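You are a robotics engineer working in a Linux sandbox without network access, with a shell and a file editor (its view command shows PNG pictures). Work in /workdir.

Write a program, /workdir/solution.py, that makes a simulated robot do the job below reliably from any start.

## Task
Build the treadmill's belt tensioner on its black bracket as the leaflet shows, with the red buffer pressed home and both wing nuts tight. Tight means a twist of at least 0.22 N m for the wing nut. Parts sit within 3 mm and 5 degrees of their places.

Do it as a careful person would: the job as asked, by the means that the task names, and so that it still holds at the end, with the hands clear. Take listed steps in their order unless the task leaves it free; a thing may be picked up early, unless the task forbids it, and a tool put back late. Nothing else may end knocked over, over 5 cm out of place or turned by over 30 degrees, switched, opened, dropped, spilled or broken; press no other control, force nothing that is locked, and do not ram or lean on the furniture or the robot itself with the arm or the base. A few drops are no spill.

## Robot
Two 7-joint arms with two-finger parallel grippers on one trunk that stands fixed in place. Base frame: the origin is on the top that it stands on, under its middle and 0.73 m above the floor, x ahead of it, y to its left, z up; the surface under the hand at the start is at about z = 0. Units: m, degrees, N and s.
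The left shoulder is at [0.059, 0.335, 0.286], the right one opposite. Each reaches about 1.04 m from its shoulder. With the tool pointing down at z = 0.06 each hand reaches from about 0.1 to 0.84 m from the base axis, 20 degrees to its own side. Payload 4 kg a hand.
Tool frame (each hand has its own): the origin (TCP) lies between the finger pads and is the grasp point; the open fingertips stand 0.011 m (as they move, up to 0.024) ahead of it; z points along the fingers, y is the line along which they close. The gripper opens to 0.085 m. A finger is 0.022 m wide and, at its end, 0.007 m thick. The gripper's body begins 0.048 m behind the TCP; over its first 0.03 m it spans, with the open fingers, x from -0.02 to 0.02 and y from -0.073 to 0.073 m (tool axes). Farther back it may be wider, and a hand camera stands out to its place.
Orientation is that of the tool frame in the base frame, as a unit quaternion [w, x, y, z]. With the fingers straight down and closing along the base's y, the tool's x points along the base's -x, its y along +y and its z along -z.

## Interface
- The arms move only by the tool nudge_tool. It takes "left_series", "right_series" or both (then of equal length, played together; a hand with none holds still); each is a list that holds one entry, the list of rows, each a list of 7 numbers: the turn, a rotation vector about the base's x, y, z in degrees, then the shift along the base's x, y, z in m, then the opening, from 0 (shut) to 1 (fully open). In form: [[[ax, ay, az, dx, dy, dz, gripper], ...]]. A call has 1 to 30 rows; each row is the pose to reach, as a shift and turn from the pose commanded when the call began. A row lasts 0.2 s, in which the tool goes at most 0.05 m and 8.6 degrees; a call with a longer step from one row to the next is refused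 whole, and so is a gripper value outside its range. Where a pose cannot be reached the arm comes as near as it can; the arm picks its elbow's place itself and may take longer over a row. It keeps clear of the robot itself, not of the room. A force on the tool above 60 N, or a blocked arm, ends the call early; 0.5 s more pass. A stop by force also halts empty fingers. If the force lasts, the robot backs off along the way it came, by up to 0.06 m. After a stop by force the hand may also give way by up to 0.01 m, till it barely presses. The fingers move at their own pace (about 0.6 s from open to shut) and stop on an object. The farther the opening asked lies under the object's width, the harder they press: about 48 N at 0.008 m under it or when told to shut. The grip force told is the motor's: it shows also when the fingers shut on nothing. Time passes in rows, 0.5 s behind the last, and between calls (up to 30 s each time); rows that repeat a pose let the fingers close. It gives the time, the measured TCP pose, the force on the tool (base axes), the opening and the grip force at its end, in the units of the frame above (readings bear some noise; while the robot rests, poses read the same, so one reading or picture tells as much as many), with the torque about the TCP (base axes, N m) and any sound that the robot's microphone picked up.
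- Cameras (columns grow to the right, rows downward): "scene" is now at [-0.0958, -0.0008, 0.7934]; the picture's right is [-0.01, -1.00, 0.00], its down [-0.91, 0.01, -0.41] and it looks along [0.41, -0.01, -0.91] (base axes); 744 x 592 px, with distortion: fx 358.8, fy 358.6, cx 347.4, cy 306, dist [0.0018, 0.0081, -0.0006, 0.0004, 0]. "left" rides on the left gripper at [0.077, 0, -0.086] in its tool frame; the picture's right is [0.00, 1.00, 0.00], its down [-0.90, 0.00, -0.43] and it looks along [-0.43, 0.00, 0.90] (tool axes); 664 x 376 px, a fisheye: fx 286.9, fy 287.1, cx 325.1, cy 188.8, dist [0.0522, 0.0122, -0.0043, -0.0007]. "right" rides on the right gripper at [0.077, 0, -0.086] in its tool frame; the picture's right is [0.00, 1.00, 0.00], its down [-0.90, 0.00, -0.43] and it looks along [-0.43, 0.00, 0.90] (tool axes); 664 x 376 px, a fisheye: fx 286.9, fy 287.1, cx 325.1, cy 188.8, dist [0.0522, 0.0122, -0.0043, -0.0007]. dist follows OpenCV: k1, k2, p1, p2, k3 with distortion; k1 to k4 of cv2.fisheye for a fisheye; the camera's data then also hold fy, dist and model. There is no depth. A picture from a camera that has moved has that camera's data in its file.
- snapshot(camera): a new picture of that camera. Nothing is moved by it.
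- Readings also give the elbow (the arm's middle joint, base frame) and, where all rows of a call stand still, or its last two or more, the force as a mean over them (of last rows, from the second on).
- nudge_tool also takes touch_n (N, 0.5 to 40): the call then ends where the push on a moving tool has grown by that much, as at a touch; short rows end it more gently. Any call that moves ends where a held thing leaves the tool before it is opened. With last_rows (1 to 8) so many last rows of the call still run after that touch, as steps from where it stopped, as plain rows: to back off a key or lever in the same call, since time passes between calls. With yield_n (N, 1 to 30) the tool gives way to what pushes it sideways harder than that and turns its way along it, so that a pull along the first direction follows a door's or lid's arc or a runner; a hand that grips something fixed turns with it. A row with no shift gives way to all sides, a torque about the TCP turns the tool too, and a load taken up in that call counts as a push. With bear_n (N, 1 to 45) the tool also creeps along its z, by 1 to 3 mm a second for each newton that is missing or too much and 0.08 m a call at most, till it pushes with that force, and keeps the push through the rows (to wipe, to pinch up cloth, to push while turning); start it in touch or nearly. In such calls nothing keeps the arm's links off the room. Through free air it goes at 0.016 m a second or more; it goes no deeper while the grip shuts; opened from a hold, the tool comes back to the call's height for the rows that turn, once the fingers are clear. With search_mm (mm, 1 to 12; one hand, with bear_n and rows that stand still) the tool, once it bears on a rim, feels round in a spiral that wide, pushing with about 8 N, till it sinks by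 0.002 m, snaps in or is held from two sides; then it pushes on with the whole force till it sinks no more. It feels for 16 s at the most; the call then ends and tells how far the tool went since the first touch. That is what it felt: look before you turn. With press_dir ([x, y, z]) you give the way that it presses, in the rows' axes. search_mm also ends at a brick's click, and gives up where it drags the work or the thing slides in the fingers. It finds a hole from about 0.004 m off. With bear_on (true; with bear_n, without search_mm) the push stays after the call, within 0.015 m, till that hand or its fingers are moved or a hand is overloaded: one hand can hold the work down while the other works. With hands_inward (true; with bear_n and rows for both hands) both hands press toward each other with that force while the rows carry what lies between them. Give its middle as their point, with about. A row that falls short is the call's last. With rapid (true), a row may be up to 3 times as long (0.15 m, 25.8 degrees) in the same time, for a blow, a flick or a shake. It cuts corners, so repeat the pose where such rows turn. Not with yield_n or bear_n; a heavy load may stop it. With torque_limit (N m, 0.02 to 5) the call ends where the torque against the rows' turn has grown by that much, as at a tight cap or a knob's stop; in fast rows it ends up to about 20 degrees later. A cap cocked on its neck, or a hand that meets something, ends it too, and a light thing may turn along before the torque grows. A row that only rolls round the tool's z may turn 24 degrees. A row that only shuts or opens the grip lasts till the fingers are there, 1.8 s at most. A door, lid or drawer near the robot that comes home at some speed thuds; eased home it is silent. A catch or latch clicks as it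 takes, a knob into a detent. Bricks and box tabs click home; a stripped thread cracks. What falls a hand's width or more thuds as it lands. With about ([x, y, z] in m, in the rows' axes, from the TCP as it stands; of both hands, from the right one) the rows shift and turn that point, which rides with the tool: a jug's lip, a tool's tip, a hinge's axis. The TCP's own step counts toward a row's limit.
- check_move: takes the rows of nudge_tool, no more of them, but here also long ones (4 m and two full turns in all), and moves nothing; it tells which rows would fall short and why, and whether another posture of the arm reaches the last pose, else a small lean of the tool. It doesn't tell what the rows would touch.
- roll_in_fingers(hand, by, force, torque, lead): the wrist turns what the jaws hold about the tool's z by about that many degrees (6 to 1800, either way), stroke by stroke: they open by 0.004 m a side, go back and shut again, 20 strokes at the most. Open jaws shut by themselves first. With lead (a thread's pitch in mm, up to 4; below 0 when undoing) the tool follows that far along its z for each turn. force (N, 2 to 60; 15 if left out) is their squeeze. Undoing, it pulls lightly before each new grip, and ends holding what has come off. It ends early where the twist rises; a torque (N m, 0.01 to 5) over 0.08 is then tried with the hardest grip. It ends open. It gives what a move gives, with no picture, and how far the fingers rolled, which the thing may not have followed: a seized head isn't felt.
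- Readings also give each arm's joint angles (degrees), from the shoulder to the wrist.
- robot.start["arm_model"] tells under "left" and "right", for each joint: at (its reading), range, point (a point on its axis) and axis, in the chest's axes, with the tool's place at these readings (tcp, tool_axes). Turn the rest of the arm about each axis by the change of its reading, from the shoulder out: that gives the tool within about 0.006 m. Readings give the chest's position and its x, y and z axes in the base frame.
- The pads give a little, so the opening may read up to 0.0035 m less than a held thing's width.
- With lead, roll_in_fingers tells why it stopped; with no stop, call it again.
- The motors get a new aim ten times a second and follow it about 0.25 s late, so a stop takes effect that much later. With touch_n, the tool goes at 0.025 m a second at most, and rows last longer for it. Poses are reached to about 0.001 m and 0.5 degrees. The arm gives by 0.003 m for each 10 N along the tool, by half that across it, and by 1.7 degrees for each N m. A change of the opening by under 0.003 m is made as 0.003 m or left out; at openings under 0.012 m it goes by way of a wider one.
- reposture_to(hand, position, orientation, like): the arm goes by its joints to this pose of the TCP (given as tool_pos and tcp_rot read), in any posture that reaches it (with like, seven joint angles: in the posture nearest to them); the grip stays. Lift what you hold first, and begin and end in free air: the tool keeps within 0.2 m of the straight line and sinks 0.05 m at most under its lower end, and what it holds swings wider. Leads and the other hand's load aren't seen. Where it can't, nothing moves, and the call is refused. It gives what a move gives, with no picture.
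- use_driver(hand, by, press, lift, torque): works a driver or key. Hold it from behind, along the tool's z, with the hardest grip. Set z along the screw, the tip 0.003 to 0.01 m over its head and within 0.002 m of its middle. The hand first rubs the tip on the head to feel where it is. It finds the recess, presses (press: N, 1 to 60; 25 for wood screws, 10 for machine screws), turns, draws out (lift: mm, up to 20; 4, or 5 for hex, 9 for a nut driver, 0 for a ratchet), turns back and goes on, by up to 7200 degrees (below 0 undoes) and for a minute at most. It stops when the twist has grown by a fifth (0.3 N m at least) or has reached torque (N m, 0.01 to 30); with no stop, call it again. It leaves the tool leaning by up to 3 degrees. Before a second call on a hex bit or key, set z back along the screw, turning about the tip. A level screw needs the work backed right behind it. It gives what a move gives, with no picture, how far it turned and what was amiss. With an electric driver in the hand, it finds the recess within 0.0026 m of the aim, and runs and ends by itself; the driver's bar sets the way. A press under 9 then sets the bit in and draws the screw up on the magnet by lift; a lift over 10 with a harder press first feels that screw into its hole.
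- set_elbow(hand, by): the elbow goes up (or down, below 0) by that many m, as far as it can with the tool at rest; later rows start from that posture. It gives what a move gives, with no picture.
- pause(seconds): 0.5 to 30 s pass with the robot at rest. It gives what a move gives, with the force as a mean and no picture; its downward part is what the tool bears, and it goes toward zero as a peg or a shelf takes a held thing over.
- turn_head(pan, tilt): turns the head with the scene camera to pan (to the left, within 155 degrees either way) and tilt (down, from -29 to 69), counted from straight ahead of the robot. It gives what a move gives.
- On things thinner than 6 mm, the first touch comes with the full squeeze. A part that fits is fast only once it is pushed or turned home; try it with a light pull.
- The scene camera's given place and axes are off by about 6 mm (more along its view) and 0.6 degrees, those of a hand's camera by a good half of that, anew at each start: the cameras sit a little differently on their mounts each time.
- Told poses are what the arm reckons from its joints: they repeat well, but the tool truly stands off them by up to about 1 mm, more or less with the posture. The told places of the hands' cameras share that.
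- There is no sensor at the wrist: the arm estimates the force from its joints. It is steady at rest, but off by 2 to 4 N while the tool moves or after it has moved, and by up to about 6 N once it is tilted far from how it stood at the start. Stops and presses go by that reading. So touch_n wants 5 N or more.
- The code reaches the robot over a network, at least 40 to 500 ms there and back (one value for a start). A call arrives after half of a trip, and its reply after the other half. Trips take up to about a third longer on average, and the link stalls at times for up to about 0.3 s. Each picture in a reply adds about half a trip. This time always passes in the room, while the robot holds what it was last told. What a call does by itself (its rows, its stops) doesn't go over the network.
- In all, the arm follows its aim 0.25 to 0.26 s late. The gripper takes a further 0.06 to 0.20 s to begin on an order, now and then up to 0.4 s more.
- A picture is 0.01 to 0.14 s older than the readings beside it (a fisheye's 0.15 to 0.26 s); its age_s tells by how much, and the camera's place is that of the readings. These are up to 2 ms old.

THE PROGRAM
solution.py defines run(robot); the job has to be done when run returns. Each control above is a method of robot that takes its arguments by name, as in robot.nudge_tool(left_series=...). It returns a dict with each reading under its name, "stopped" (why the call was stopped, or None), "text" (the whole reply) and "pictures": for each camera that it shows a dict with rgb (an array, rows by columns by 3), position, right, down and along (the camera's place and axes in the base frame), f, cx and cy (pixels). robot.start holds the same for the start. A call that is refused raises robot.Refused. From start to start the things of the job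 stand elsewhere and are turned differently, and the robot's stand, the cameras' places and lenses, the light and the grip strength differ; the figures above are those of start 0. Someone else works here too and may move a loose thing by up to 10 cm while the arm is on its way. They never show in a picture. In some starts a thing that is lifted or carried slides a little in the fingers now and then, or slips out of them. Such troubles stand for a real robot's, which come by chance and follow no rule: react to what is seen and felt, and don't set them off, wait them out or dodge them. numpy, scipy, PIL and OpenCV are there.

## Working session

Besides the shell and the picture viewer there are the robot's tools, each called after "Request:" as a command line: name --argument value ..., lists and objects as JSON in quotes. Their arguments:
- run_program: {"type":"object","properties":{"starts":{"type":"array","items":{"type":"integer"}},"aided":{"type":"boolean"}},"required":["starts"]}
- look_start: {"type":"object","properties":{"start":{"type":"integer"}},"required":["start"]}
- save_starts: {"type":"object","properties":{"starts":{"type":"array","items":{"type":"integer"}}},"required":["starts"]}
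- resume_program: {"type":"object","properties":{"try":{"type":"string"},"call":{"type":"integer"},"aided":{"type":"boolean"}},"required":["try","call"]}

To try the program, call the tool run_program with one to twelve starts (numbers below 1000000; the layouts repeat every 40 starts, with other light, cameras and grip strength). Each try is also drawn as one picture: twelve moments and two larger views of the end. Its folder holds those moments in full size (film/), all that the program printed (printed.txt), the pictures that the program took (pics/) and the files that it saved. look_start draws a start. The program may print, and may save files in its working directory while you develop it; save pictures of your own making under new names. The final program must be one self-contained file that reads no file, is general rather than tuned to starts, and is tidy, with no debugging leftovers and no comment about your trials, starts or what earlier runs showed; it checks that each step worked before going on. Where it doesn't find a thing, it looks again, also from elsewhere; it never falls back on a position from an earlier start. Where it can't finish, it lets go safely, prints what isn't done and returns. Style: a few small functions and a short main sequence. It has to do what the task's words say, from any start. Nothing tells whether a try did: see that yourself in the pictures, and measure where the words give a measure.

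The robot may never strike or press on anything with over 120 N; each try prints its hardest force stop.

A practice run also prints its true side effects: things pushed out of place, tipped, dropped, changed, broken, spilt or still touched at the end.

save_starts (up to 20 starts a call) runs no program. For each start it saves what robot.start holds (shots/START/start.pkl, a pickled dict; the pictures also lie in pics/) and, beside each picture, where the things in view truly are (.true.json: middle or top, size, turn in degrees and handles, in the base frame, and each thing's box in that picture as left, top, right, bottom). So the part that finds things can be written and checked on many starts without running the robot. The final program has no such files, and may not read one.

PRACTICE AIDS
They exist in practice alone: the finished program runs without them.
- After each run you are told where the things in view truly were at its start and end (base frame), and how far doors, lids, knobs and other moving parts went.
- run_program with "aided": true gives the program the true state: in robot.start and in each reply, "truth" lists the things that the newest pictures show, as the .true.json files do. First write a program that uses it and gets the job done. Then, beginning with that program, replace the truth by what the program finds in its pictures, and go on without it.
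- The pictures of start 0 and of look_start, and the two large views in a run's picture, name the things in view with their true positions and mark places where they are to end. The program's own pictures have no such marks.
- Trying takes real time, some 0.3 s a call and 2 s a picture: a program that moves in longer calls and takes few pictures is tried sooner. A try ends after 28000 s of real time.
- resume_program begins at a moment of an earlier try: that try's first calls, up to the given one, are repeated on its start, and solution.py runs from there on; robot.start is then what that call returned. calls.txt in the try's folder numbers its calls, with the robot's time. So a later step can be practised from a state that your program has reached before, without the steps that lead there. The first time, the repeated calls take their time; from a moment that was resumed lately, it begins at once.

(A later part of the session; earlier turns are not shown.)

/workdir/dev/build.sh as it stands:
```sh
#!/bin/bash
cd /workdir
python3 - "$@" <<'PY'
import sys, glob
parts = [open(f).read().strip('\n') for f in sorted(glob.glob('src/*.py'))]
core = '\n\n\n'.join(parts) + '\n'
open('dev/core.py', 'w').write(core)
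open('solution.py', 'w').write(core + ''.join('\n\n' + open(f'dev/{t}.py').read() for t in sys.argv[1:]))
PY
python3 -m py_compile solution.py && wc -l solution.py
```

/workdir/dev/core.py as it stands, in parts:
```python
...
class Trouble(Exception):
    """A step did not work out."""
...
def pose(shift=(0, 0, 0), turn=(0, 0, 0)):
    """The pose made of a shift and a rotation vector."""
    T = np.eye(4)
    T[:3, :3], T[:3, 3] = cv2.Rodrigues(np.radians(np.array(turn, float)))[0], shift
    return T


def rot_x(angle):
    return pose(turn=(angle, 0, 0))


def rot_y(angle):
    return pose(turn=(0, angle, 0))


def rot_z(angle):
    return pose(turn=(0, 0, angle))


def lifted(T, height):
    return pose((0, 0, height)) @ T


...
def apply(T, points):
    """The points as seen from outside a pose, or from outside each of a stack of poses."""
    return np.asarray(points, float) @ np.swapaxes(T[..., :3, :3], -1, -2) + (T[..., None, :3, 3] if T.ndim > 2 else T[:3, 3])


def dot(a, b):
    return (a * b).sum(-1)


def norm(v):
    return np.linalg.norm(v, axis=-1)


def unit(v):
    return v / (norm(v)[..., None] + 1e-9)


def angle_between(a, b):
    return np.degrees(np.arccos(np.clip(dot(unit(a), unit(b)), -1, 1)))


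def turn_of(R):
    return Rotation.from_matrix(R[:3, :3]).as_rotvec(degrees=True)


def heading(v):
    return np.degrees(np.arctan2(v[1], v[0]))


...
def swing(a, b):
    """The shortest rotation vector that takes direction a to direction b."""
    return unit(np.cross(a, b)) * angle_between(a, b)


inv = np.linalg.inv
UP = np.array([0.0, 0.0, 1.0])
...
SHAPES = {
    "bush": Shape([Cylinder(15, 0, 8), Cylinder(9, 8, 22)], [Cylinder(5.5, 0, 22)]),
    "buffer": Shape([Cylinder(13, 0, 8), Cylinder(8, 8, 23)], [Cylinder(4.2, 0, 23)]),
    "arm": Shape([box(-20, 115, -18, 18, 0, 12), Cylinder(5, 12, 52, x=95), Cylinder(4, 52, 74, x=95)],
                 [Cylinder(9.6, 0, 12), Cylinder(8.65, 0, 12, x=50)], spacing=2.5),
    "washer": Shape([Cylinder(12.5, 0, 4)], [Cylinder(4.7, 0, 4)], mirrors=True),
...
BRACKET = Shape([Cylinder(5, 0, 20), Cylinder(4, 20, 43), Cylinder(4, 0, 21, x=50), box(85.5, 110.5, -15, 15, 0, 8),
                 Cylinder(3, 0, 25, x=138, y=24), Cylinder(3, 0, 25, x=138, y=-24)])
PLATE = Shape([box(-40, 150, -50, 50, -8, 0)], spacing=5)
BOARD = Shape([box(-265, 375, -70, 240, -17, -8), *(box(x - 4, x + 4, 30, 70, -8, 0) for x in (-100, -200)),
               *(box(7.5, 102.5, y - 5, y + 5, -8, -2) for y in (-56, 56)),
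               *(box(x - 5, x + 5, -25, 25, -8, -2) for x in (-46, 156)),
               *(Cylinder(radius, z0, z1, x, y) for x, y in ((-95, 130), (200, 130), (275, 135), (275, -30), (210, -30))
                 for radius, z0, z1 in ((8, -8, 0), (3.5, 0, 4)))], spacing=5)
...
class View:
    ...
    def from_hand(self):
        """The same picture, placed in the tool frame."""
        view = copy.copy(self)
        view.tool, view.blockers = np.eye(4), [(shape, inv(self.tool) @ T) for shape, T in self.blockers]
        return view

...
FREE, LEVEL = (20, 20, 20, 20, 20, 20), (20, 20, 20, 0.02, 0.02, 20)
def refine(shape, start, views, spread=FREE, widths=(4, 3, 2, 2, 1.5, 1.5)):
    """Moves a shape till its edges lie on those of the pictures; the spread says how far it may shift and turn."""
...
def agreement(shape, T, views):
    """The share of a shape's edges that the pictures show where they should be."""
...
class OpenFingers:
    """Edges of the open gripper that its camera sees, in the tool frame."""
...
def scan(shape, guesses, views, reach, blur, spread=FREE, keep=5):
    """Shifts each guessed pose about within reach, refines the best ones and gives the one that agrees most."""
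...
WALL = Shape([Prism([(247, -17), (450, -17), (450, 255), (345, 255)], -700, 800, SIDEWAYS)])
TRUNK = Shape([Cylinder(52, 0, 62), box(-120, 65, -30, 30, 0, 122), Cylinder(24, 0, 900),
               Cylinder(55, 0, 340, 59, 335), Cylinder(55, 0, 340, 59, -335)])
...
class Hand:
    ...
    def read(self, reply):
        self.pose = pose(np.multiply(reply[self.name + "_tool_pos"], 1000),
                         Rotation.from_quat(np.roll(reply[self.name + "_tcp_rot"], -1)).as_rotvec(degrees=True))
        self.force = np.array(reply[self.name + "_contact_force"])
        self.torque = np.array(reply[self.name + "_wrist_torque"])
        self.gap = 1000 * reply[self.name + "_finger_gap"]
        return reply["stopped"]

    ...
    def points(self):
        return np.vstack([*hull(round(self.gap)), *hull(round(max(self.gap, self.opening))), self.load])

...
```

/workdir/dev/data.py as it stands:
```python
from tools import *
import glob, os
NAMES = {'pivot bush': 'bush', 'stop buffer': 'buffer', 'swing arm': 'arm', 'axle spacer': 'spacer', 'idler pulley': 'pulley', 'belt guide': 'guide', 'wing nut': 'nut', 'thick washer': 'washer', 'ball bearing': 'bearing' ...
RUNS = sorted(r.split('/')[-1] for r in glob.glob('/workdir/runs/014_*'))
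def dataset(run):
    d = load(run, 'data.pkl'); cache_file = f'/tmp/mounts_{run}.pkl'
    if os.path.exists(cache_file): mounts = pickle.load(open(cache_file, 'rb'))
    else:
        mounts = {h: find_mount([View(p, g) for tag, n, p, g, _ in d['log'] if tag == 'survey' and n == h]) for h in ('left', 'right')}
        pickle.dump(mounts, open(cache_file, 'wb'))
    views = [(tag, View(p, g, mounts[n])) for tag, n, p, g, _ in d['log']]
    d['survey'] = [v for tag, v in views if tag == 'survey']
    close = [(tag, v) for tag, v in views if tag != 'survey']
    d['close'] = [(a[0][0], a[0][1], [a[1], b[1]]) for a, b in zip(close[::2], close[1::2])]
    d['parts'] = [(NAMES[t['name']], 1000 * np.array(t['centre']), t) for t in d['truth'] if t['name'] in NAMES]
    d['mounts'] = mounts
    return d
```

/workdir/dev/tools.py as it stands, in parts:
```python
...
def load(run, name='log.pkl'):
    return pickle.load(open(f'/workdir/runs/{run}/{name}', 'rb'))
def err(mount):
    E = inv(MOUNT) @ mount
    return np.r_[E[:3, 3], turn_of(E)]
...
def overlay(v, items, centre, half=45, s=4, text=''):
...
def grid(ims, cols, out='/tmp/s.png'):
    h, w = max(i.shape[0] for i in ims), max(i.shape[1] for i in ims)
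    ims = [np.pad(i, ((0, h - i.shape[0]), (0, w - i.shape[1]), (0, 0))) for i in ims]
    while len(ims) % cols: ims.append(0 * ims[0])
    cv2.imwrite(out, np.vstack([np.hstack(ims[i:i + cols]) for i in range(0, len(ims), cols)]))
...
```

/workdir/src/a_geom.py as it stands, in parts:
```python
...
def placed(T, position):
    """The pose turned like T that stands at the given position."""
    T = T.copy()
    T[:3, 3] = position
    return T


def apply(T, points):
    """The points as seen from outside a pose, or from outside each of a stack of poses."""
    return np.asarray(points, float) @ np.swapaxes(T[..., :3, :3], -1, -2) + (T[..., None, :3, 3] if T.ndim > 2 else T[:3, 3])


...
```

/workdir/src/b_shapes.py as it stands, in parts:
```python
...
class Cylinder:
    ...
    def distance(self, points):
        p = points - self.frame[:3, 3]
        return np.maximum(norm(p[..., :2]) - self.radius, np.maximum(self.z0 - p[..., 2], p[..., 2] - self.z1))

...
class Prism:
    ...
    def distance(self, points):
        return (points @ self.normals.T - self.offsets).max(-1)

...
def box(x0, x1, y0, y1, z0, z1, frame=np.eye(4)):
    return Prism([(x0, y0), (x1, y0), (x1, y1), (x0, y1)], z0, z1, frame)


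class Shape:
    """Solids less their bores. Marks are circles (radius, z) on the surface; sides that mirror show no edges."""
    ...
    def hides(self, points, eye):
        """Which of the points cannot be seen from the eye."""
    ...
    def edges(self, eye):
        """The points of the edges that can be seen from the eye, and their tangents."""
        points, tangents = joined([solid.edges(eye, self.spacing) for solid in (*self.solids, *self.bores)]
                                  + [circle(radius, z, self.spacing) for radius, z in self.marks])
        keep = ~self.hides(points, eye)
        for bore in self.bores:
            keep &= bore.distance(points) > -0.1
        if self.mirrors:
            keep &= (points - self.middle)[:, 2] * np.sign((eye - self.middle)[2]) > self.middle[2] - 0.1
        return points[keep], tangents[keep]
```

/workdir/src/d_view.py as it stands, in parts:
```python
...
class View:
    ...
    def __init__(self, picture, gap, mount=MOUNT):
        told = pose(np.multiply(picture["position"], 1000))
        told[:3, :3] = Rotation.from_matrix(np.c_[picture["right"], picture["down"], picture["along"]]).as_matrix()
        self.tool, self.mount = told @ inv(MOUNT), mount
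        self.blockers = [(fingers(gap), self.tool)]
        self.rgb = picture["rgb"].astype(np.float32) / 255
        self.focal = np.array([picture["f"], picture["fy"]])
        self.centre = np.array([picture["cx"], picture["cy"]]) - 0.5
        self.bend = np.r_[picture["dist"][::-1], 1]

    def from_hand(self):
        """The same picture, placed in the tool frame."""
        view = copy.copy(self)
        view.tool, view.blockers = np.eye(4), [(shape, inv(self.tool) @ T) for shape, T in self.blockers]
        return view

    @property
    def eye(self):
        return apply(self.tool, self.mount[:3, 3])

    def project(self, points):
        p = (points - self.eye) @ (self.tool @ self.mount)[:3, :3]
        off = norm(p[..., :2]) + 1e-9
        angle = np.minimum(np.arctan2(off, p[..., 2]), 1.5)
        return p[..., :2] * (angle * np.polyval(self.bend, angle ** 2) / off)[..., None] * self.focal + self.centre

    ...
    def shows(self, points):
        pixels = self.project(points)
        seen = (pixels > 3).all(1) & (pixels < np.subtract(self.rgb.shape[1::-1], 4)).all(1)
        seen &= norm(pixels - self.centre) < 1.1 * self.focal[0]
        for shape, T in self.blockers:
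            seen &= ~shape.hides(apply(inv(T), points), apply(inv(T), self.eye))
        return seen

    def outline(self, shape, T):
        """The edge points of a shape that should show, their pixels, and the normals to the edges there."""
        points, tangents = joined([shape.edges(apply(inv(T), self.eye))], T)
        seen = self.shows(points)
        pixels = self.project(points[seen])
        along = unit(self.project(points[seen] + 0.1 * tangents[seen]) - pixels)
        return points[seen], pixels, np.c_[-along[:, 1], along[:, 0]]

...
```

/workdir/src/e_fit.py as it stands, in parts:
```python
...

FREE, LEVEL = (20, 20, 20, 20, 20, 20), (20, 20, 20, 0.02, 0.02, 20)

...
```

View /tmp/s.png

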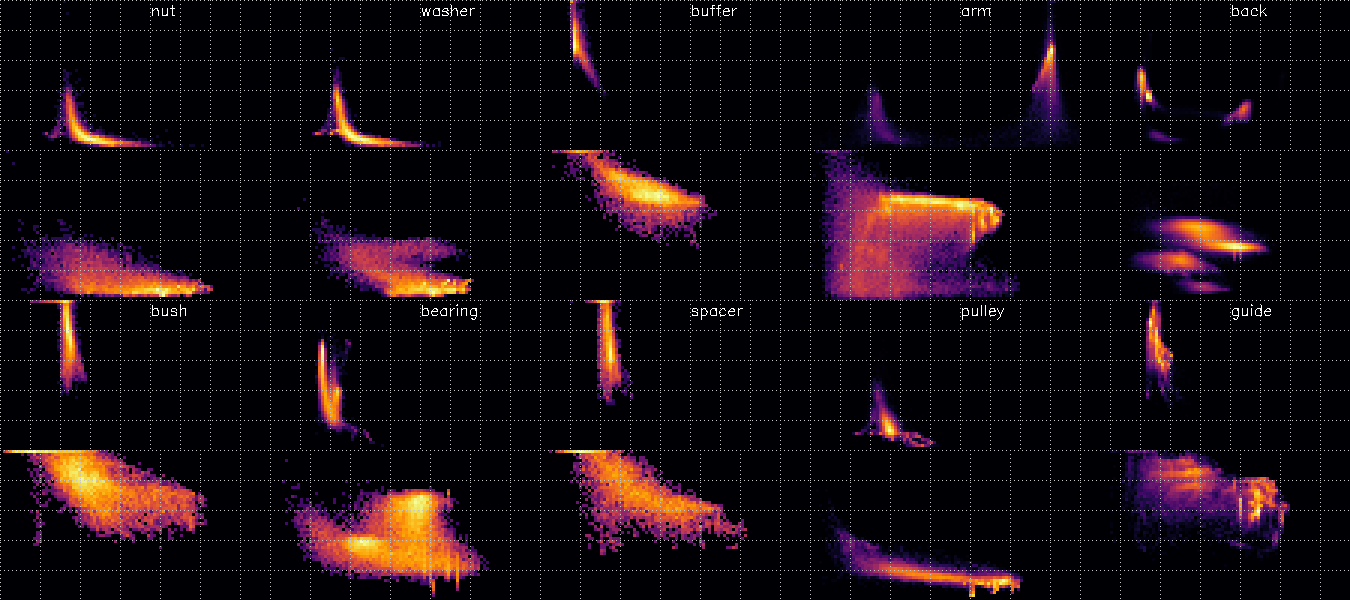

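```bash
cd /workdir; python3 - <<'E'
p='/workdir/src/d_view.py'; s=open(p).read()
s=s.replace('''    def outline(self, shape, T):''','''    def colours(self, points):
        """The picture's colours where the points lie."""
        return cv2.remap(self.rgb, np.float32(self.project(points)[None]), None, cv2.INTER_LINEAR)[0]

    def unblocked(self):
        """Which pixels show something other than the blockers."""
        mask = np.ones(self.rgb.shape[:2], np.uint8)
        for shape, T in self.blockers:
            for solid in shape.solids:
                cv2.fillConvexPoly(mask, cv2.convexHull(np.int32(self.project(apply(T, solid.corners)) + 0.5)), 0)
        return cv2.erode(mask, np.ones((3, 3)), borderValue=0)

    def outline(self, shape, T):''')
s=s.replace('''    @property
    def eye(self):''','''    def among(self, things):
        """The same picture, with more things that may block its sight."""
        view = copy.copy(self)
        view.blockers = self.blockers + list(things)
        return view

    @property
    def eye(self):''')
s=s.replace('''        for shape, T in self.blockers:
            seen &= ~shape.hides(apply(inv(T), points), apply(inv(T), self.eye))
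        return seen
''','''        for shape, T in self.blockers:
            centre = apply(T, shape.middle) - self.eye
            behind = seen & (norm(np.cross(unit(points - self.eye), centre)) < shape.radius)
            if behind.any():
                seen[behind] = ~shape.hides(apply(inv(T), points[behind]), apply(inv(T), self.eye))
        return seen
''')
open(p,'w').write(s)
E
cat > src/h_find.py <<'E'
# ---------------------------------------------------------------------------------------------- finding

BOARD_COLOUR = (0.78, 0.68, 0.5)
COLOURS = {  # lowest and highest hue, saturation and brightness
    "black": ((0, 0, 0), (360, 1, 0.35)), "grey": ((0, 0, 0.35), (360, 0.19, 9)),
    "red": ((345, 0.5, 0.15), (12, 1, 9)), "orange": ((12, 0.45, 0.5), (27, 1, 9)),
    "yellow": ((33, 0.6, 0.1), (60, 1, 9)), "blue": ((190, 0.45, 0.15), (230, 1, 9)),
}
LOOKS = {  # colour and radius from above, in the order in which the parts are sought
    "arm": ("blue", 66), "guide": ("yellow", 40), "pulley": ("grey", 27), "buffer": ("red", 13),
    "bearing": ("orange", 13), "bush": ("yellow", 15), "spacer": ("yellow", 9), "washer": ("grey", 12),
    "nut": ("grey", 14),
}
RESTS = {  # the ways in which a part may lie
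    "arm": [rot_x(roll) @ rot_y(pitch) for roll, pitch in ((0, 0), (0, 13), (0, -13), (20, 0), (-20, 0), (90, 0), (-90, 0))],
    "guide": [rot_y(0), rot_y(90), rot_x(90)],
    "nut": [rot_y(0), rot_y(180), *(rot_x(90) @ rot_z(roll) for roll in (-18, 0, 18))],
    **{kind: [rot_y(tilt) for tilt in (0, 28, 100, 180)] for kind in ("bush", "buffer")},
    **{kind: [rot_y(tilt) for tilt in (0, 28, 90)] for kind in ("pulley", "bearing", "spacer", "washer")},
}
ROUND = ("bush", "buffer", "pulley", "bearing", "spacer", "washer")
EITHER_WAY_UP = ("pulley", "bearing", "spacer", "washer")
LEVELS = np.array([0, 9, 17])


class Part:
    def __init__(self, kind, T):
        self.kind, self.shape, self.pose = kind, SHAPES[kind], T

    def __iter__(self):
        return iter((self.shape, self.pose))

    @property
    def middle(self):
        return apply(self.pose, self.shape.middle)


def turned(shape, T, turn):
    """A pose turned about the middle of its shape."""
    middle = apply(T, shape.middle)
    return pose(middle, turn) @ pose(-middle) @ T


def shows_holes(T, views):
    """Above zero where the pictures show the guide's holes in the bottom face that this pose gives it."""
    spots, score = apply(T, [(0, y, 0) for y in (24, -24, 16, -16, 31, -31)]), 0
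    for view in views:
        facing = dot(unit(view.eye - T[:3, 3]), -T[:3, 2])
        if facing > 0.35 and view.shows(spots).all():
            holes, inner, outer = view.colours(spots)[:, :2].sum(1).reshape(3, 2)
            score += facing * (0.87 - (holes / np.minimum(inner, outer)).mean()) / norm(view.eye - T[:3, 3])
    return score


def tidied(kind, T, views):
    """Of the poses that look alike, the one that is upright if it can be, and has a level y axis if it is round."""
    shape = SHAPES[kind]
    flipped = turned(shape, T, 180 * T[:3, 1])
    if kind == "guide":
        return max(T, flipped, key=lambda T: shows_holes(T, views) + 1e-4 * T[2, 2])
    T = flipped if kind in EITHER_WAY_UP and T[2, 2] < 0 else T
    return T @ rot_z(heading(T[2])) if kind in ROUND else T


def fit_lying(kind, middle, views, reach):
    """The pose of a part that lies about a place, and how well the pictures agree with it."""
    shape = SHAPES[kind]
    guesses = [pose(middle) @ rot_z(yaw) @ rest @ pose(-shape.middle) for rest in RESTS[kind]
               for yaw in range(0, 1 if kind in ROUND and abs(rest[2, 2]) > 0.99 else 360, 15)]
    blur = max(1, 10 * shape.radius / norm(views[0].eye - middle))
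    T, quality = scan(shape, guesses, views, [reach + shape.radius / 8] * 3, blur)
    T = T @ rot_z(heading(T[2])) if kind in ROUND else T
    axis = abs(T[2, :3]).argmax()
    square = refine(shape, turned(shape, T, swing(T[:3, axis] * T[2, axis], UP)), views, LEVEL, (2, 2, 1.5, 1.5))
    if agreement(shape, square, views) > quality - 0.025:
        T = square
    drops = LEVELS - apply(T, shape.corners)[:, 2].min()
    drop = drops[abs(drops).argmin()]
    return lifted(T, drop if abs(drop) < 3 else 0), quality


class Overview:
    """Pictures from above, laid onto planes over the table to look for patches of colour."""

    def __init__(self, views):
        self.views = views
        self.places = np.moveaxis(np.mgrid[5:22:8, -50:520:2, -640:640:2], 0, -1)[..., [1, 2, 0]]
        self.pixels = [np.float32(view.project(self.places)) for view in views]
        self.weights = [self.worth(view, self.places[1]) for view in views]

    @staticmethod
    def worth(view, places):
        return (330 / norm(places - view.eye)) ** 4

    def best_views(self, place, things):
        views = [view.among(things) for view in self.views]
        around = place + 15 * np.vstack([np.eye(3), -np.eye(3)[:2], np.zeros(3)])
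        return sorted(views, key=lambda view: -self.worth(view, place) * view.shows(around).mean() ** 2)[:3]

    def patches(self, colour, radius, things):
        """The places that look most like a patch of this colour and size, best first."""
        low, high = np.array(COLOURS[colour])
        found, total = 0, 0.15
        for view, pixels, weight in zip(self.views, self.pixels, self.weights):
            hsv, free = cv2.cvtColor(view.rgb * view.balance, cv2.COLOR_RGB2HSV), view.among(things).unblocked()
            match = ((hsv[..., 0] - low[0]) % 360 <= (high[0] - low[0] - 1e-3) % 360) & (hsv >= low)[..., 1:].all(-1) & (hsv <= high)[..., 1:].all(-1)
            both = np.float32(np.dstack([match * free, free]))
            match, free = np.moveaxis([cv2.remap(both, plane, None, cv2.INTER_LINEAR) for plane in pixels], -1, 0)
            found, total = found + weight * match, total + weight * free
        off = 2 * norm(np.moveaxis(np.mgrid[-45:46, -45:46], 0, -1))
        inner, outer = off <= radius, (off > radius + 6) & (off < radius + 20)
        scores = np.array([cv2.filter2D(plane, -1, inner / inner.sum() - outer / outer.sum()) for plane in found / total])
        least = max(0.04, 0.3 * scores.max())
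        while scores.max() > least:
            place = self.places[np.unravel_index(scores.argmax(), scores.shape)]
            yield place, scores.max()
            scores[:, norm((self.places[0] - place)[..., :2]) < 1.3 * radius + 4] = 0

    def find_board(self):
        """The pose of the board with its bracket; the board's colour then sets the balance of the pictures."""
        whole, fits = Shape(BRACKET.solids + PLATE.solids + BOARD.solids[:1], spacing=4), []
        for place, _ in islice(self.patches("black", 66, [(TRUNK, np.eye(4))]), 2):
            guesses = [pose((*place[:2], 17)) @ rot_z(yaw) @ pose(-PLATE.middle * (1, 1, 0)) for yaw in range(0, 360, 5)]
            fits.append(scan(whole, guesses, self.best_views(place, []), (30, 30, 0), 3, LEVEL))
        if not fits or max(quality for _, quality in fits) < 0.4:
            raise Trouble("the bracket is not to be seen")
        board = refine(BOARD, max(fits, key=lambda fit: fit[1])[0], self.views, (3, 3, 0.1, 0.01, 0.01, 1))
        wood = apply(board, list(product(range(-250, 370, 15), range(70, 235, 15), [-8])))
        for view in self.views:
            alike = [other for other in self.views if other.mount is view.mount and other.shows(wood).any()]
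            view.balance = np.float32(BOARD_COLOUR / np.median(np.vstack(
                [other.colours(wood[other.shows(wood)]) for other in alike]), 0))
        return board

    def find_parts(self, kinds, things):
        """The parts of these kinds, as far as they are to be seen among the things that are known."""
        parts = []
        for kind in sorted(set(kinds), key=list(LOOKS).index):
            fits = []
            for place, score in islice(self.patches(*LOOKS[kind], things + parts), kinds.count(kind) + 3):
                views = self.best_views(place, things + parts)
                T, quality = fit_lying(kind, place, views[:2], 8)
                fits.append((quality, Part(kind, tidied(kind, T, self.views)), score))
            self.dump.append((kind, fits))
            for quality, part, _ in sorted(fits, key=lambda fit: -fit[0])[:kinds.count(kind)]:
                parts += [part] if quality > 0.45 else []
        return parts
E
sed -i 's/        self.rgb = picture\["rgb"\].astype(np.float32) \/ 255/        self.rgb, self.balance = picture["rgb"].astype(np.float32) \/ 255, np.float32(1)/' src/d_view.py
dev/build.sh
cat > dev/e3.py <<'E'
from data import *
ref=pickle.load(open('ref.pkl','rb'))
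for run in RUNS[int(sys.argv[1])::int(sys.argv[2])]:
    d=dataset(run); t0=time.time(); o=Overview(d['survey']); o.dump=[]
    B=o.find_board(); E=inv(d['board'])@B; t1=time.time()
    things=[(TRUNK,np.eye(4)),(PLATE,B),(BRACKET,B),(WALL,B)]
    parts=o.find_parts([k for k,c,t in d['parts']],things)
    s=f'{run[9:]} B{E[:3,3]}{turn_of(E)[2]:.1f} {t1-t0:.0f}s {time.time()-t1:.0f}s'
    for kind,fits in o.dump:
        s+=f' {kind[:3]}'
        for q,p,sc in fits:
            e=min(norm(p.middle-c) for k,c,t in d['parts'] if k==kind)
            t=min(d['parts'],key=lambda r:norm(r[1]-p.middle))[2]; dt=angle_between(p.pose[:3,2],UP)-t['tilt']
            s+=(f' {q*100:.0f}/{sc*100:.0f}'+(f'(e{e:.0f})' if e>3 else '')+(f'(t{dt:.0f})' if abs(dt)>8 else '') if e<10 else f' x{q*100:.0f}/{sc*100:.0f}')
    miss=[k for k,c,t in d['parts'] if not any(p.kind==k and norm(p.middle-c)<10 for p in parts)]
    print(s,'MISS' if miss else '',*miss,flush=True)
E
export OMP_NUM_THREADS=1; dev/py e3.py 0 2 > /tmp/a.txt 2>&1 & dev/py e3.py 1 2 > /tmp/b.txt 2>&1; wait; cat /tmp/a.txt /tmp/b.txt
```

```text
805 solution.py
42 B[-0.1  -0.56 -1.76]-0.0 5s 22s arm 84/29 gui 93/77 x54/25 pul 83/69 buf 79/80 bea 84/45 86/40 bus 83/78 x50/63 x55/40 x58/35 spa 88/71 x66/56 x65/54 x69/29 was 87/74 89/73 x54/34 x61/33 x93/27 nut x46/62 83/27 81/26 x49/21 x43/20 MISS washer
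50 B[-0.21 -0.36 -0.73]0.0 5s 20s arm 85/27 gui 85/64 pul 86/68 x0/47 x0/43 x45/36 buf 74/82 bea 82/42 88/41 bus 80/80 x57/32 spa 70/62 x0/49 78/22 x0/21 was 91/75(t10) 88/74(t11) x70/54 x68/51 x0/44 nut 77/50 78/48 x0/45 x0/43 x0/42 
54 B[-0.46 -3.01 -2.07]0.1 5s 23s arm 78/29(e7) gui 87/34 x26/13 pul 81/66 x42/36 x54/26 x6/26 buf 62/78(e9) bea 84/43 86/38(e3)(t8) x55/21 bus 65/75(e4) x43/27 spa 59/54(t-70) 56/18(t-58) was 87/70 70/70(t33) x60/54 x63/40 x90/30 nut x44/61 63/49(e4) x30/39 x37/29 x28/29 MISS washer nut
63 B[-0.75 -0.93 -1.54]-0.1 5s 25s arm 85/25 gui 89/56 x55/25 x64/23 x65/22 pul 83/66 x28/26 buf 83/79 bea 84/51(t11) 84/41 x48/21 x77/18 x89/18 bus x79/80 x62/55 x55/51 x55/48 spa x54/70 x64/69 x60/68 78/67 was 85/67 87/66 x54/51 x83/34 x93/30 nut x55/56 85/48 x40/33 x26/27 x33/26 MISS bush washer bearing nut
70 B[ 0.48 -0.76 -1.89]-0.0 4s 17s arm 85/29 gui 93/47 pul 83/62 x0/45 x0/40 x52/37 buf 82/83 bea 76/45 88/41 bus 77/73 x56/25 spa 83/56 x0/40 74/19 was 91/71(t9) 91/68(t9) x61/50 x65/49 x0/41 nut 83/48 87/47 x0/42 x51/40 x0/39 
77 B[ 0.75 -1.09 -1.23]0.0 5s 22s arm 82/27 gui 92/44 x40/14 pul 81/66 x43/39 x43/26 x36/25 buf 78/83 bea 86/42 87/41 bus 74/79 x50/34 spa 79/72 was 89/74 89/72 x58/43 x90/30 x91/30 nut x53/63 x52/60 x33/43 x43/30 x27/29 MISS washer washer nut nut
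47 B[-0.13 -0.14 -1.85]-0.1 5s 23s arm 81/29 gui 91/40 x43/12 pul 86/71 x31/36 x19/31 x58/27 buf 81/85 bea 85/47 88/42 bus 79/73 x52/30 spa 82/63 69/22 was 83/71(e4)(t23) 88/70 x57/49 x69/40 x92/31 nut x53/61 78/45(e4) x39/40 x32/30 x31/30 MISS washer nut
51 B[ 0.24 -0.71 -1.62]0.0 5s 26s arm 75/27 gui 93/37 x58/24 x44/15 x40/12 pul 83/69 x33/21 x33/21 buf 73/81 bea 85/44 90/40 bus 63/80(e3) x53/63 x56/38 x51/34 spa 78/73 x73/58 x73/52 x57/31 was 90/75 86/74 x62/54 x70/54 x67/28 nut 80/51 81/51 x28/27 x31/21 x30/20 
60 B[-0.2   0.58 -1.42]-0.1 4s 20s arm 87/25 gui 85/47 x38/15 pul 85/68 x0/50 x0/40 x55/37 buf 74/74 72/31(e6)(t37) bea 77/48 86/40 bus 80/85 x51/36 spa 80/69 x0/36 86/22 was 88/71(t18) 90/68(t9) x67/41 x0/41 x0/39 nut x0/43 x0/41 x49/40 x39/38 79/36 MISS nut
69 B[-0.47  1.67 -1.78]-0.1 4s 20s arm 90/25 gui 85/47 pul 85/66 x34/36 x27/28 x25/27 buf 80/84 bea 90/47 91/43 bus 85/80 x59/29 spa 85/58 was 89/73(t13) 87/71 x73/51 x69/40 x58/31 nut 79/48 x41/40 x41/30 x39/30 x52/30 MISS nut
75 B[-0.32  0.73 -2.02]0.1 4s 21s arm 82/29 gui 85/36 x53/24 x36/14 pul 81/77 buf x78/85 bea 74/44(e5) 76/33 x69/23 bus 83/82 x47/64 x53/41 x52/35 spa x75/69 x62/58 x60/54 x58/28 was 88/75 86/71 x59/56 x93/26 x60/26 nut x49/62 79/53 x46/23 x33/21 x31/21 MISS washer spacer buffer nut
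79 B[ 0.71  0.21 -1.34]-0.0 5s 23s arm 80/27 gui 87/36 x42/13 pul 82/70 x30/38 x39/25 x33/25 buf 77/81 bea 85/40 78/40(e5) bus 80/77 x56/34 spa 74/69(e4)(t19) 62/28(e4)(t29) was 88/75(t10) 89/73 x57/55 x17/41 x87/30 nut 80/51 x34/41 x34/29 x34/28 x32/28 MISS nut
```

```bash
cd /workdir; cat > /tmp/l.py <<'E'
from data import *
for run in RUNS:
    d=dataset(run); print(run[9:],err(d['mounts']['left']),err(d['mounts']['right']))
ims=[]
for run in ('014_start75','014_start60'):
    d=dataset(run); o=Overview(d['survey']); o.dump=[]
    B=o.find_board(); things=[(TRUNK,np.eye(4)),(PLATE,B),(BRACKET,B),(WALL,B)]
    parts=o.find_parts([k for k,c,t in d['parts']],things)
    for kind,fits in o.dump:
        for q,p,sc in fits:
            e=min(norm(p.middle-c) for k,c,t in d['parts'] if k==kind)
            if e>10 and (q>.6 or sc>.38):
                v=o.best_views(p.middle,[])[0]; ims.append(overlay(v,[tuple(p)],p.middle,half=27,s=3,text=f'{kind[:4]} {q:.2f} {np.round(p.middle).astype(int)}'.replace(' ',',')[:24]))
grid(ims,8)
E
dev/py /tmp/l.py
```

```text
42 [-0.64  0.31 -6.78  0.01 -0.25 -0.11] [-3.43  2.33  3.33  0.04 -0.39 -0.42]
47 [ 1.95 -1.27  5.63 -0.04  0.06  0.03] [-0.07  0.15 -1.71  0.12 -0.03  0.17]
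50 [ 0.25  0.49  2.67  0.18 -0.35  0.02] [ 0.02 -3.4   5.56  0.1  -0.02 -0.11]
51 [-0.68 -0.01 -0.83  0.14  0.18 -0.27] [ 0.07 -0.83 -4.34  0.04  0.05 -0.04]
54 [ 1.41  1.61  2.16  0.04 -0.26  0.01] [ 1.67  2.87 -5.67  0.14  0.09 -0.6 ]
60 [-0.81 -0.54 -2.06 -0.05 -0.05  0.03] [-2.99 -1.09 -0.6   0.01  0.08  0.14]
63 [-3.06 -2.17 -0.8   0.17  0.06 -0.25] [-1.75  2.87 -2.9   0.03  0.15  0.16]
69 [-1.19 -1.64  0.49 -0.03 -0.04 -0.11] [-0.22 -1.22  2.04  0.1   0.2   0.28]
70 [-1.2  -0.33 -1.08  0.   -0.19  0.01] [-2.98 -1.01 -3.51  0.05 -0.01 -0.04]
75 [ 0.62  0.87 -5.25 -0.08  0.09  0.07] [-3.71 -0.77  2.43 -0.04  0.05 -0.14]
77 [ 0.29 -2.04 -2.41  0.08  0.26  0.06] [4.8  1.35 8.66 0.07 0.16 0.15]
79 [ 4.17  2.38  4.72  0.12  0.24 -0.36] [ 0.47 -3.89  3.34  0.15 -0.06  0.05]
```

View /tmp/s.png

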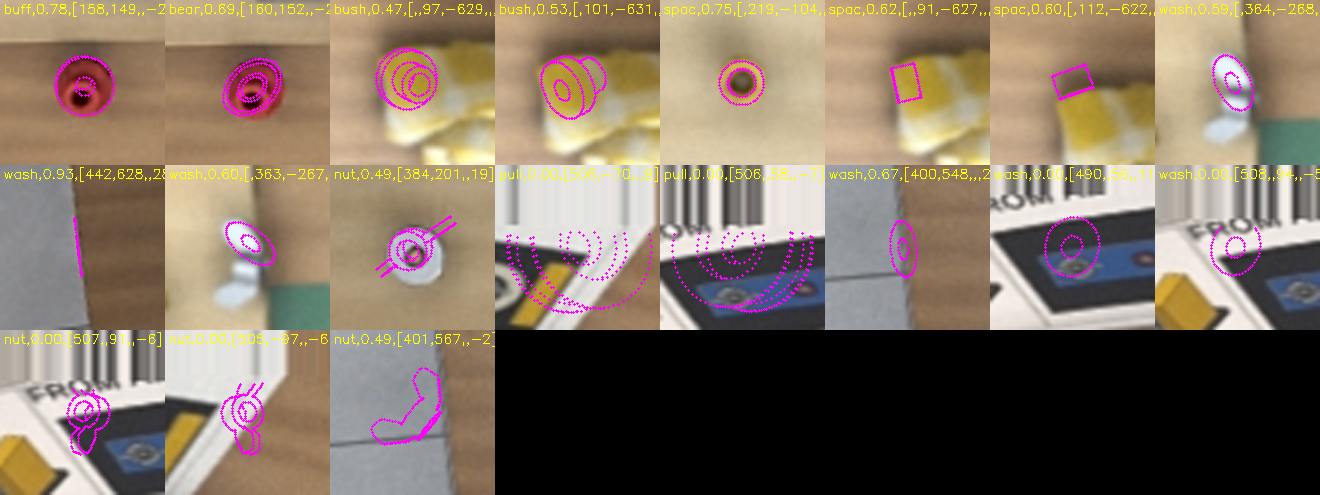

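```bash
cd /workdir; python3 - <<'E'
p='/workdir/src/b_shapes.py'; s=open(p).read()
s=s.replace('''        if self.mirrors:
''','''        if self.mirrors and abs(unit(eye - self.middle)[2]) > 0.5:
''')
open(p,'w').write(s)
p='/workdir/src/e_fit.py'; s=open(p).read()
s=s.replace("FREE, LEVEL = (20, 20, 20, 20, 20, 20), (20, 20, 20, 0.02, 0.02, 20)","FREE, LEVEL = (20, 20, 2, 20, 20, 20), (20, 20, 2, 0.02, 0.02, 20)")
open(p,'w').write(s)
p='/workdir/src/h_find.py'; s=open(p).read()
s=s.replace('''    guesses = [pose(middle) @ rot_z(yaw) @ rest @ pose(-shape.middle) for rest in RESTS[kind]
               for yaw in range(0, 1 if kind in ROUND and abs(rest[2, 2]) > 0.99 else 360, 15)]
    blur = max(1, 10 * shape.radius / norm(views[0].eye - middle))
    T, quality = scan(shape, guesses, views, [reach + shape.radius / 8] * 3, blur)
''','''    guesses = [pose(middle) @ rot_z(yaw) @ resting(shape, rest, 11 - middle[2]) for rest in RESTS[kind]
               for yaw in range(0, 1 if kind in ROUND and abs(rest[2, 2]) > 0.99 else 360, 15)]
    blur = max(1, 10 * shape.radius / norm(views[0].eye - middle))
    T, quality = scan(shape, guesses, views, (reach + shape.radius / 8, reach + shape.radius / 8, 13), blur)
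''')
s=s.replace('''def shows_holes(''','''def resting(shape, turn, level):
    """The pose, turned like this, that has its middle over the origin and its lowest point at a level."""
    T = placed(turn, -turn[:3, :3] @ shape.middle)
    return lifted(T, level - apply(T, shape.corners)[:, 2].min())


def shows_holes(''')
s=s.replace('''(0, 28, 90)] for kind in ("pulley", "bearing", "spacer", "washer")},''','''(0, 28, 90)] for kind in ("pulley", "bearing", "spacer")},
    "washer": [rot_y(0), rot_y(28)],''')
s=s.replace('''        least = max(0.04, 0.3 * scores.max())
''','''        scores *= self.area
        least = max(0.04, 0.45 * scores.max())
''')
s=s.replace('''        self.weights = [''','''        self.area = 1
        self.weights = [''')
s=s.replace("(30, 30, 0), 3, LEVEL))","(30, 30, 0), 3, ON_TABLE))").replace("LEVELS = np.array([0, 9, 17])","LEVELS = np.array([0, 9, 17])\nON_TABLE = (20, 20, 0.01, 0.01, 0.01, 20)").replace("(3, 3, 0.1, 0.01, 0.01, 1))","ON_TABLE)")
s=s.replace('''        return board
''','''        self.area = box(-430, 540, -400, 236, -99, 99).distance(apply(inv(board), self.places[0])) < 0
        return board
''')
s=s.replace('''                T, quality = fit_lying(kind, place, views[:2], 8)
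''','''                T, quality = fit_lying(kind, place, views, 8)
''')
s=s.replace("key=lambda fit: -fit[0])[:kinds","key=lambda fit: -fit[0] * fit[2] ** 0.4)[:kinds").replace("kinds.count(kind) + 3)","kinds.count(kind) + 2)")
open(p,'w').write(s)
p='/workdir/src/a_geom.py'; s=open(p).read()
s=s.replace('''    return np.asarray(points, float) @ np.swapaxes(T[..., :3, :3], -1, -2) + (T[..., None, :3, 3] if T.ndim > 2 else T[:3, 3])''','''    shift = T[..., None, :3, 3] if T.ndim > 2 else T[:3, 3]
    return np.asarray(points, float) @ np.swapaxes(T[..., :3, :3], -1, -2) + shift''')
open(p,'w').write(s)
E
dev/build.sh; export OMP_NUM_THREADS=1; dev/py e3.py 0 2 > /tmp/a.txt 2>&1 & dev/py e3.py 1 2 > /tmp/b.txt 2>&1; wait; cat /tmp/a.txt /tmp/b.txt
```

```text
817 solution.py
42 B[ 0.19 -0.13 -0.02]0.0 5s 21s arm 87/29 gui 91/77 pul 84/69 buf 80/79 bea 82/45 83/40 bus 78/78 spa 86/71 was 87/73 88/73 x61/33 nut 80/27 80/26 x36/15 x38/13 
50 B[-0.28 -0.18 -0.01]0.1 5s 19s arm 83/27 gui 88/64 pul 86/68 buf 73/82 bea 80/42 91/41 bus 80/80 spa 75/62 was 85/75(t10) 88/74(t8) x61/53 x54/51 nut 79/50 75/48 
54 B[-1.17 -2.16 -0.01]0.1 5s 16s arm 78/29 gui 84/34 pul 82/66 buf 65/78 bea 79/43(t9) 80/38 bus 67/75 spa 61/54 was 74/70 74/69 x57/54 nut 66/49 MISS nut
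63 B[-0.25 -0.41 -0.01]-0.1 5s 22s arm 82/25 gui 90/56 pul 84/66 buf 78/79 bea 82/50(t11) 81/41 bus x74/80 spa 77/66 was 85/67 86/66 x59/51 x43/34 nut 80/48 x37/32 x30/27 x31/24 MISS bush nut
70 B[ 0.22 -0.3  -0.03]0.0 5s 18s arm 85/29 gui 92/47 pul 84/63 buf 84/83 bea 75/45 88/41 bus 78/73 spa 86/56 was 88/72 84/68 x62/50 x57/49 nut 81/48 84/47 
77 B[ 0.79 -0.84 -0.01]-0.0 5s 20s arm 83/27 gui 92/44 pul 82/66 buf 78/83 bea 80/42 81/41 bus 75/79 spa 78/71 was 86/74 86/72 nut x49/10 x36/9 x35/9 x34/8 MISS nut nut
47 B[-0.53 -0.02 -0.02]0.0 5s 16s arm 89/29 gui 87/39 pul 85/72 buf 82/85 bea 83/47 82/41 bus 79/73(e4) spa 79/63 was 79/71 83/70 x61/49 nut 77/45 MISS nut
51 B[ 0.32 -0.4  -0.02]0.1 5s 19s arm 85/27 gui 92/37 pul 83/69 buf 72/81 bea 83/44 84/40 bus 65/80 spa 73/73 was 90/75 87/74 x53/55 x57/54 nut 82/51 78/51 
60 B[-0.35  1.02 -0.02]0.0 5s 19s arm 86/25 gui 87/47 pul 85/68 buf 74/74 bea 75/48 84/40 bus 77/85 spa 84/70 was 86/72(t11) 85/68(t11) x63/38 nut 75/36 x58/18 x34/17 MISS nut
69 B[-0.6   2.32 -0.03]0.0 5s 16s arm 89/25 gui 90/47 pul 85/66 buf 79/84 bea 86/47 86/43 bus 87/79 spa 85/58 was 87/73 88/71 x68/51 nut 79/48 MISS nut
75 B[-0.17  1.13 -0.02]0.1 5s 16s arm 85/29 gui 85/36 pul 82/77 buf 80/85 bea 70/44 77/33 bus 77/82 spa 68/69 was 88/75 86/72 x52/56 nut 77/53 MISS nut
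79 B[ 0.53  0.56 -0.02]0.0 5s 18s arm 79/27 gui 88/36 pul 83/70 buf 74/81 bea 79/40 77/40 bus 78/77 spa 82/68 was 89/75 87/73 x57/55 nut 77/51 x48/28 MISS nut
```

```bash
cd /workdir; python3 - <<'E'
p='/workdir/src/h_find.py'; s=open(p).read()
s=s.replace("        scores *= self.area\n","").replace("for plane in found / total])","for plane in self.area * found / total])")
open(p,'w').write(s)
p='/workdir/dev/e3.py'; s=open(p).read()
s=s.replace(",(WALL,B)]","]").replace("f' x{q*100:.0f}/{sc*100:.0f}')","f' x{q*100:.0f}/{sc*100:.0f}'+(str(np.round(p.middle)) if q>.7 else ''))")
open(p,'w').write(s)
E
dev/build.sh; export OMP_NUM_THREADS=1; dev/py e3.py 0 2 > /tmp/a.txt 2>&1 & dev/py e3.py 1 2 > /tmp/b.txt 2>&1; wait; cat /tmp/a.txt /tmp/b.txt | sed 's/ arm.* bus/ bus/'
```

```text
816 solution.py
42 B[ 0.19 -0.13 -0.02]0.0 5s 16s bus 78/78 spa 86/71 was 88/75 87/73 x62/51 nut 80/49 80/26 
50 B[-0.28 -0.18 -0.01]0.1 4s 18s bus 80/80 spa 75/62 was 85/78(t10) 88/77(t8) x60/54 x56/51 nut 79/51 75/49 
54 B[-1.17 -2.16 -0.01]0.1 5s 19s bus 67/75 spa 61/54 was 74/71 74/69 x58/54 x63/49 nut 66/49 72/44(e3) 
63 B[-0.25 -0.41 -0.01]-0.1 5s 22s bush
70 B[ 0.22 -0.3  -0.03]0.0 5s 18s bus 78/73 spa 86/56 was 88/75 85/73 x62/51 x57/49 nut 81/49 84/47 
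77 B[ 0.79 -0.84 -0.01]-0.0 5s 18s bus 75/79 spa 78/71 was 86/74 86/72 x62/50 x61/47 nut 76/48 80/46 
47 B[-0.53 -0.02 -0.02]0.0 5s 16s bus 79/73(e4) spa 79/63 was 79/71 83/71 x62/49 x61/49 nut 77/47 75/46 
51 B[ 0.32 -0.4  -0.02]0.1 4s 18s bus 65/80 spa 73/73 was 90/76 87/74 x57/55 x53/54 nut 82/52 78/51 
60 B[-0.35  1.02 -0.02]0.0 5s 19s bus 77/85 spa 84/70 was 86/75(t11) 85/73(t11) x60/50 x60/44 nut 75/47 77/41 
69 B[-0.6   2.32 -0.03]0.0 5s 19s bus 87/79 spa 85/58 was 88/73 87/73 x68/51 x57/49 nut 79/48 80/47 
75 B[-0.17  1.13 -0.02]0.1 5s 18s bus 77/82 spa 68/69 was 88/75 86/73 x52/56 x59/52 nut 77/53 76/50 
79 B[ 0.53  0.56 -0.02]0.0 5s 20s bus 78/77 spa 82/68 was 89/75 87/75 x57/55 x55/51 nut 77/52 75/49 x48/28 
```

```bash
cd /workdir; grep ^63 /tmp/a.txt; cat > /tmp/l.py <<'E'
from data import *
d=dataset('014_start63'); print([(k,c) for k,c,t in d['parts'] if k=='bush'])
ims=[]
for run in ('014_start54','014_start69','014_start42'):
    d=dataset(run)
    for h,i in (('left',0),('right',4)):
        v=d['survey'][i+1].from_hand(); v.blockers=[]
        im=overlay(v,[(OpenFingers(),np.eye(4))],(5,45,-15),half=75,s=3,text=f'{run} {h}'); ims.append(im)
        vs=[v.from_hand() for v in d['survey'][i:i+4]]
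        for v in vs: v.blockers=[]
        print(run,h,agreement(OpenFingers(),np.eye(4),vs))
grid(ims,3)
E
dev/py /tmp/l.py
```

```text
63 B[-0.25 -0.41 -0.01]-0.1 5s 22s arm 82/25 gui 90/56 pul 84/66 buf 78/79 bea 82/50(t11) 81/41 bus x74/80[234. 492.   9.] spa 77/66 was 86/67 85/65 x56/50 x55/50 nut 80/47 76/47 x37/32 x33/29 MISS bush
[('bush', array([235., 490.,  20.]))]
014_start54 left 0.9285118538556406
014_start54 right 0.9598504785210947
014_start69 left 0.9569057434150263
014_start69 right 0.9438038256125771
014_start42 left 0.9557351827524563
014_start42 right 0.9409102341573343
```

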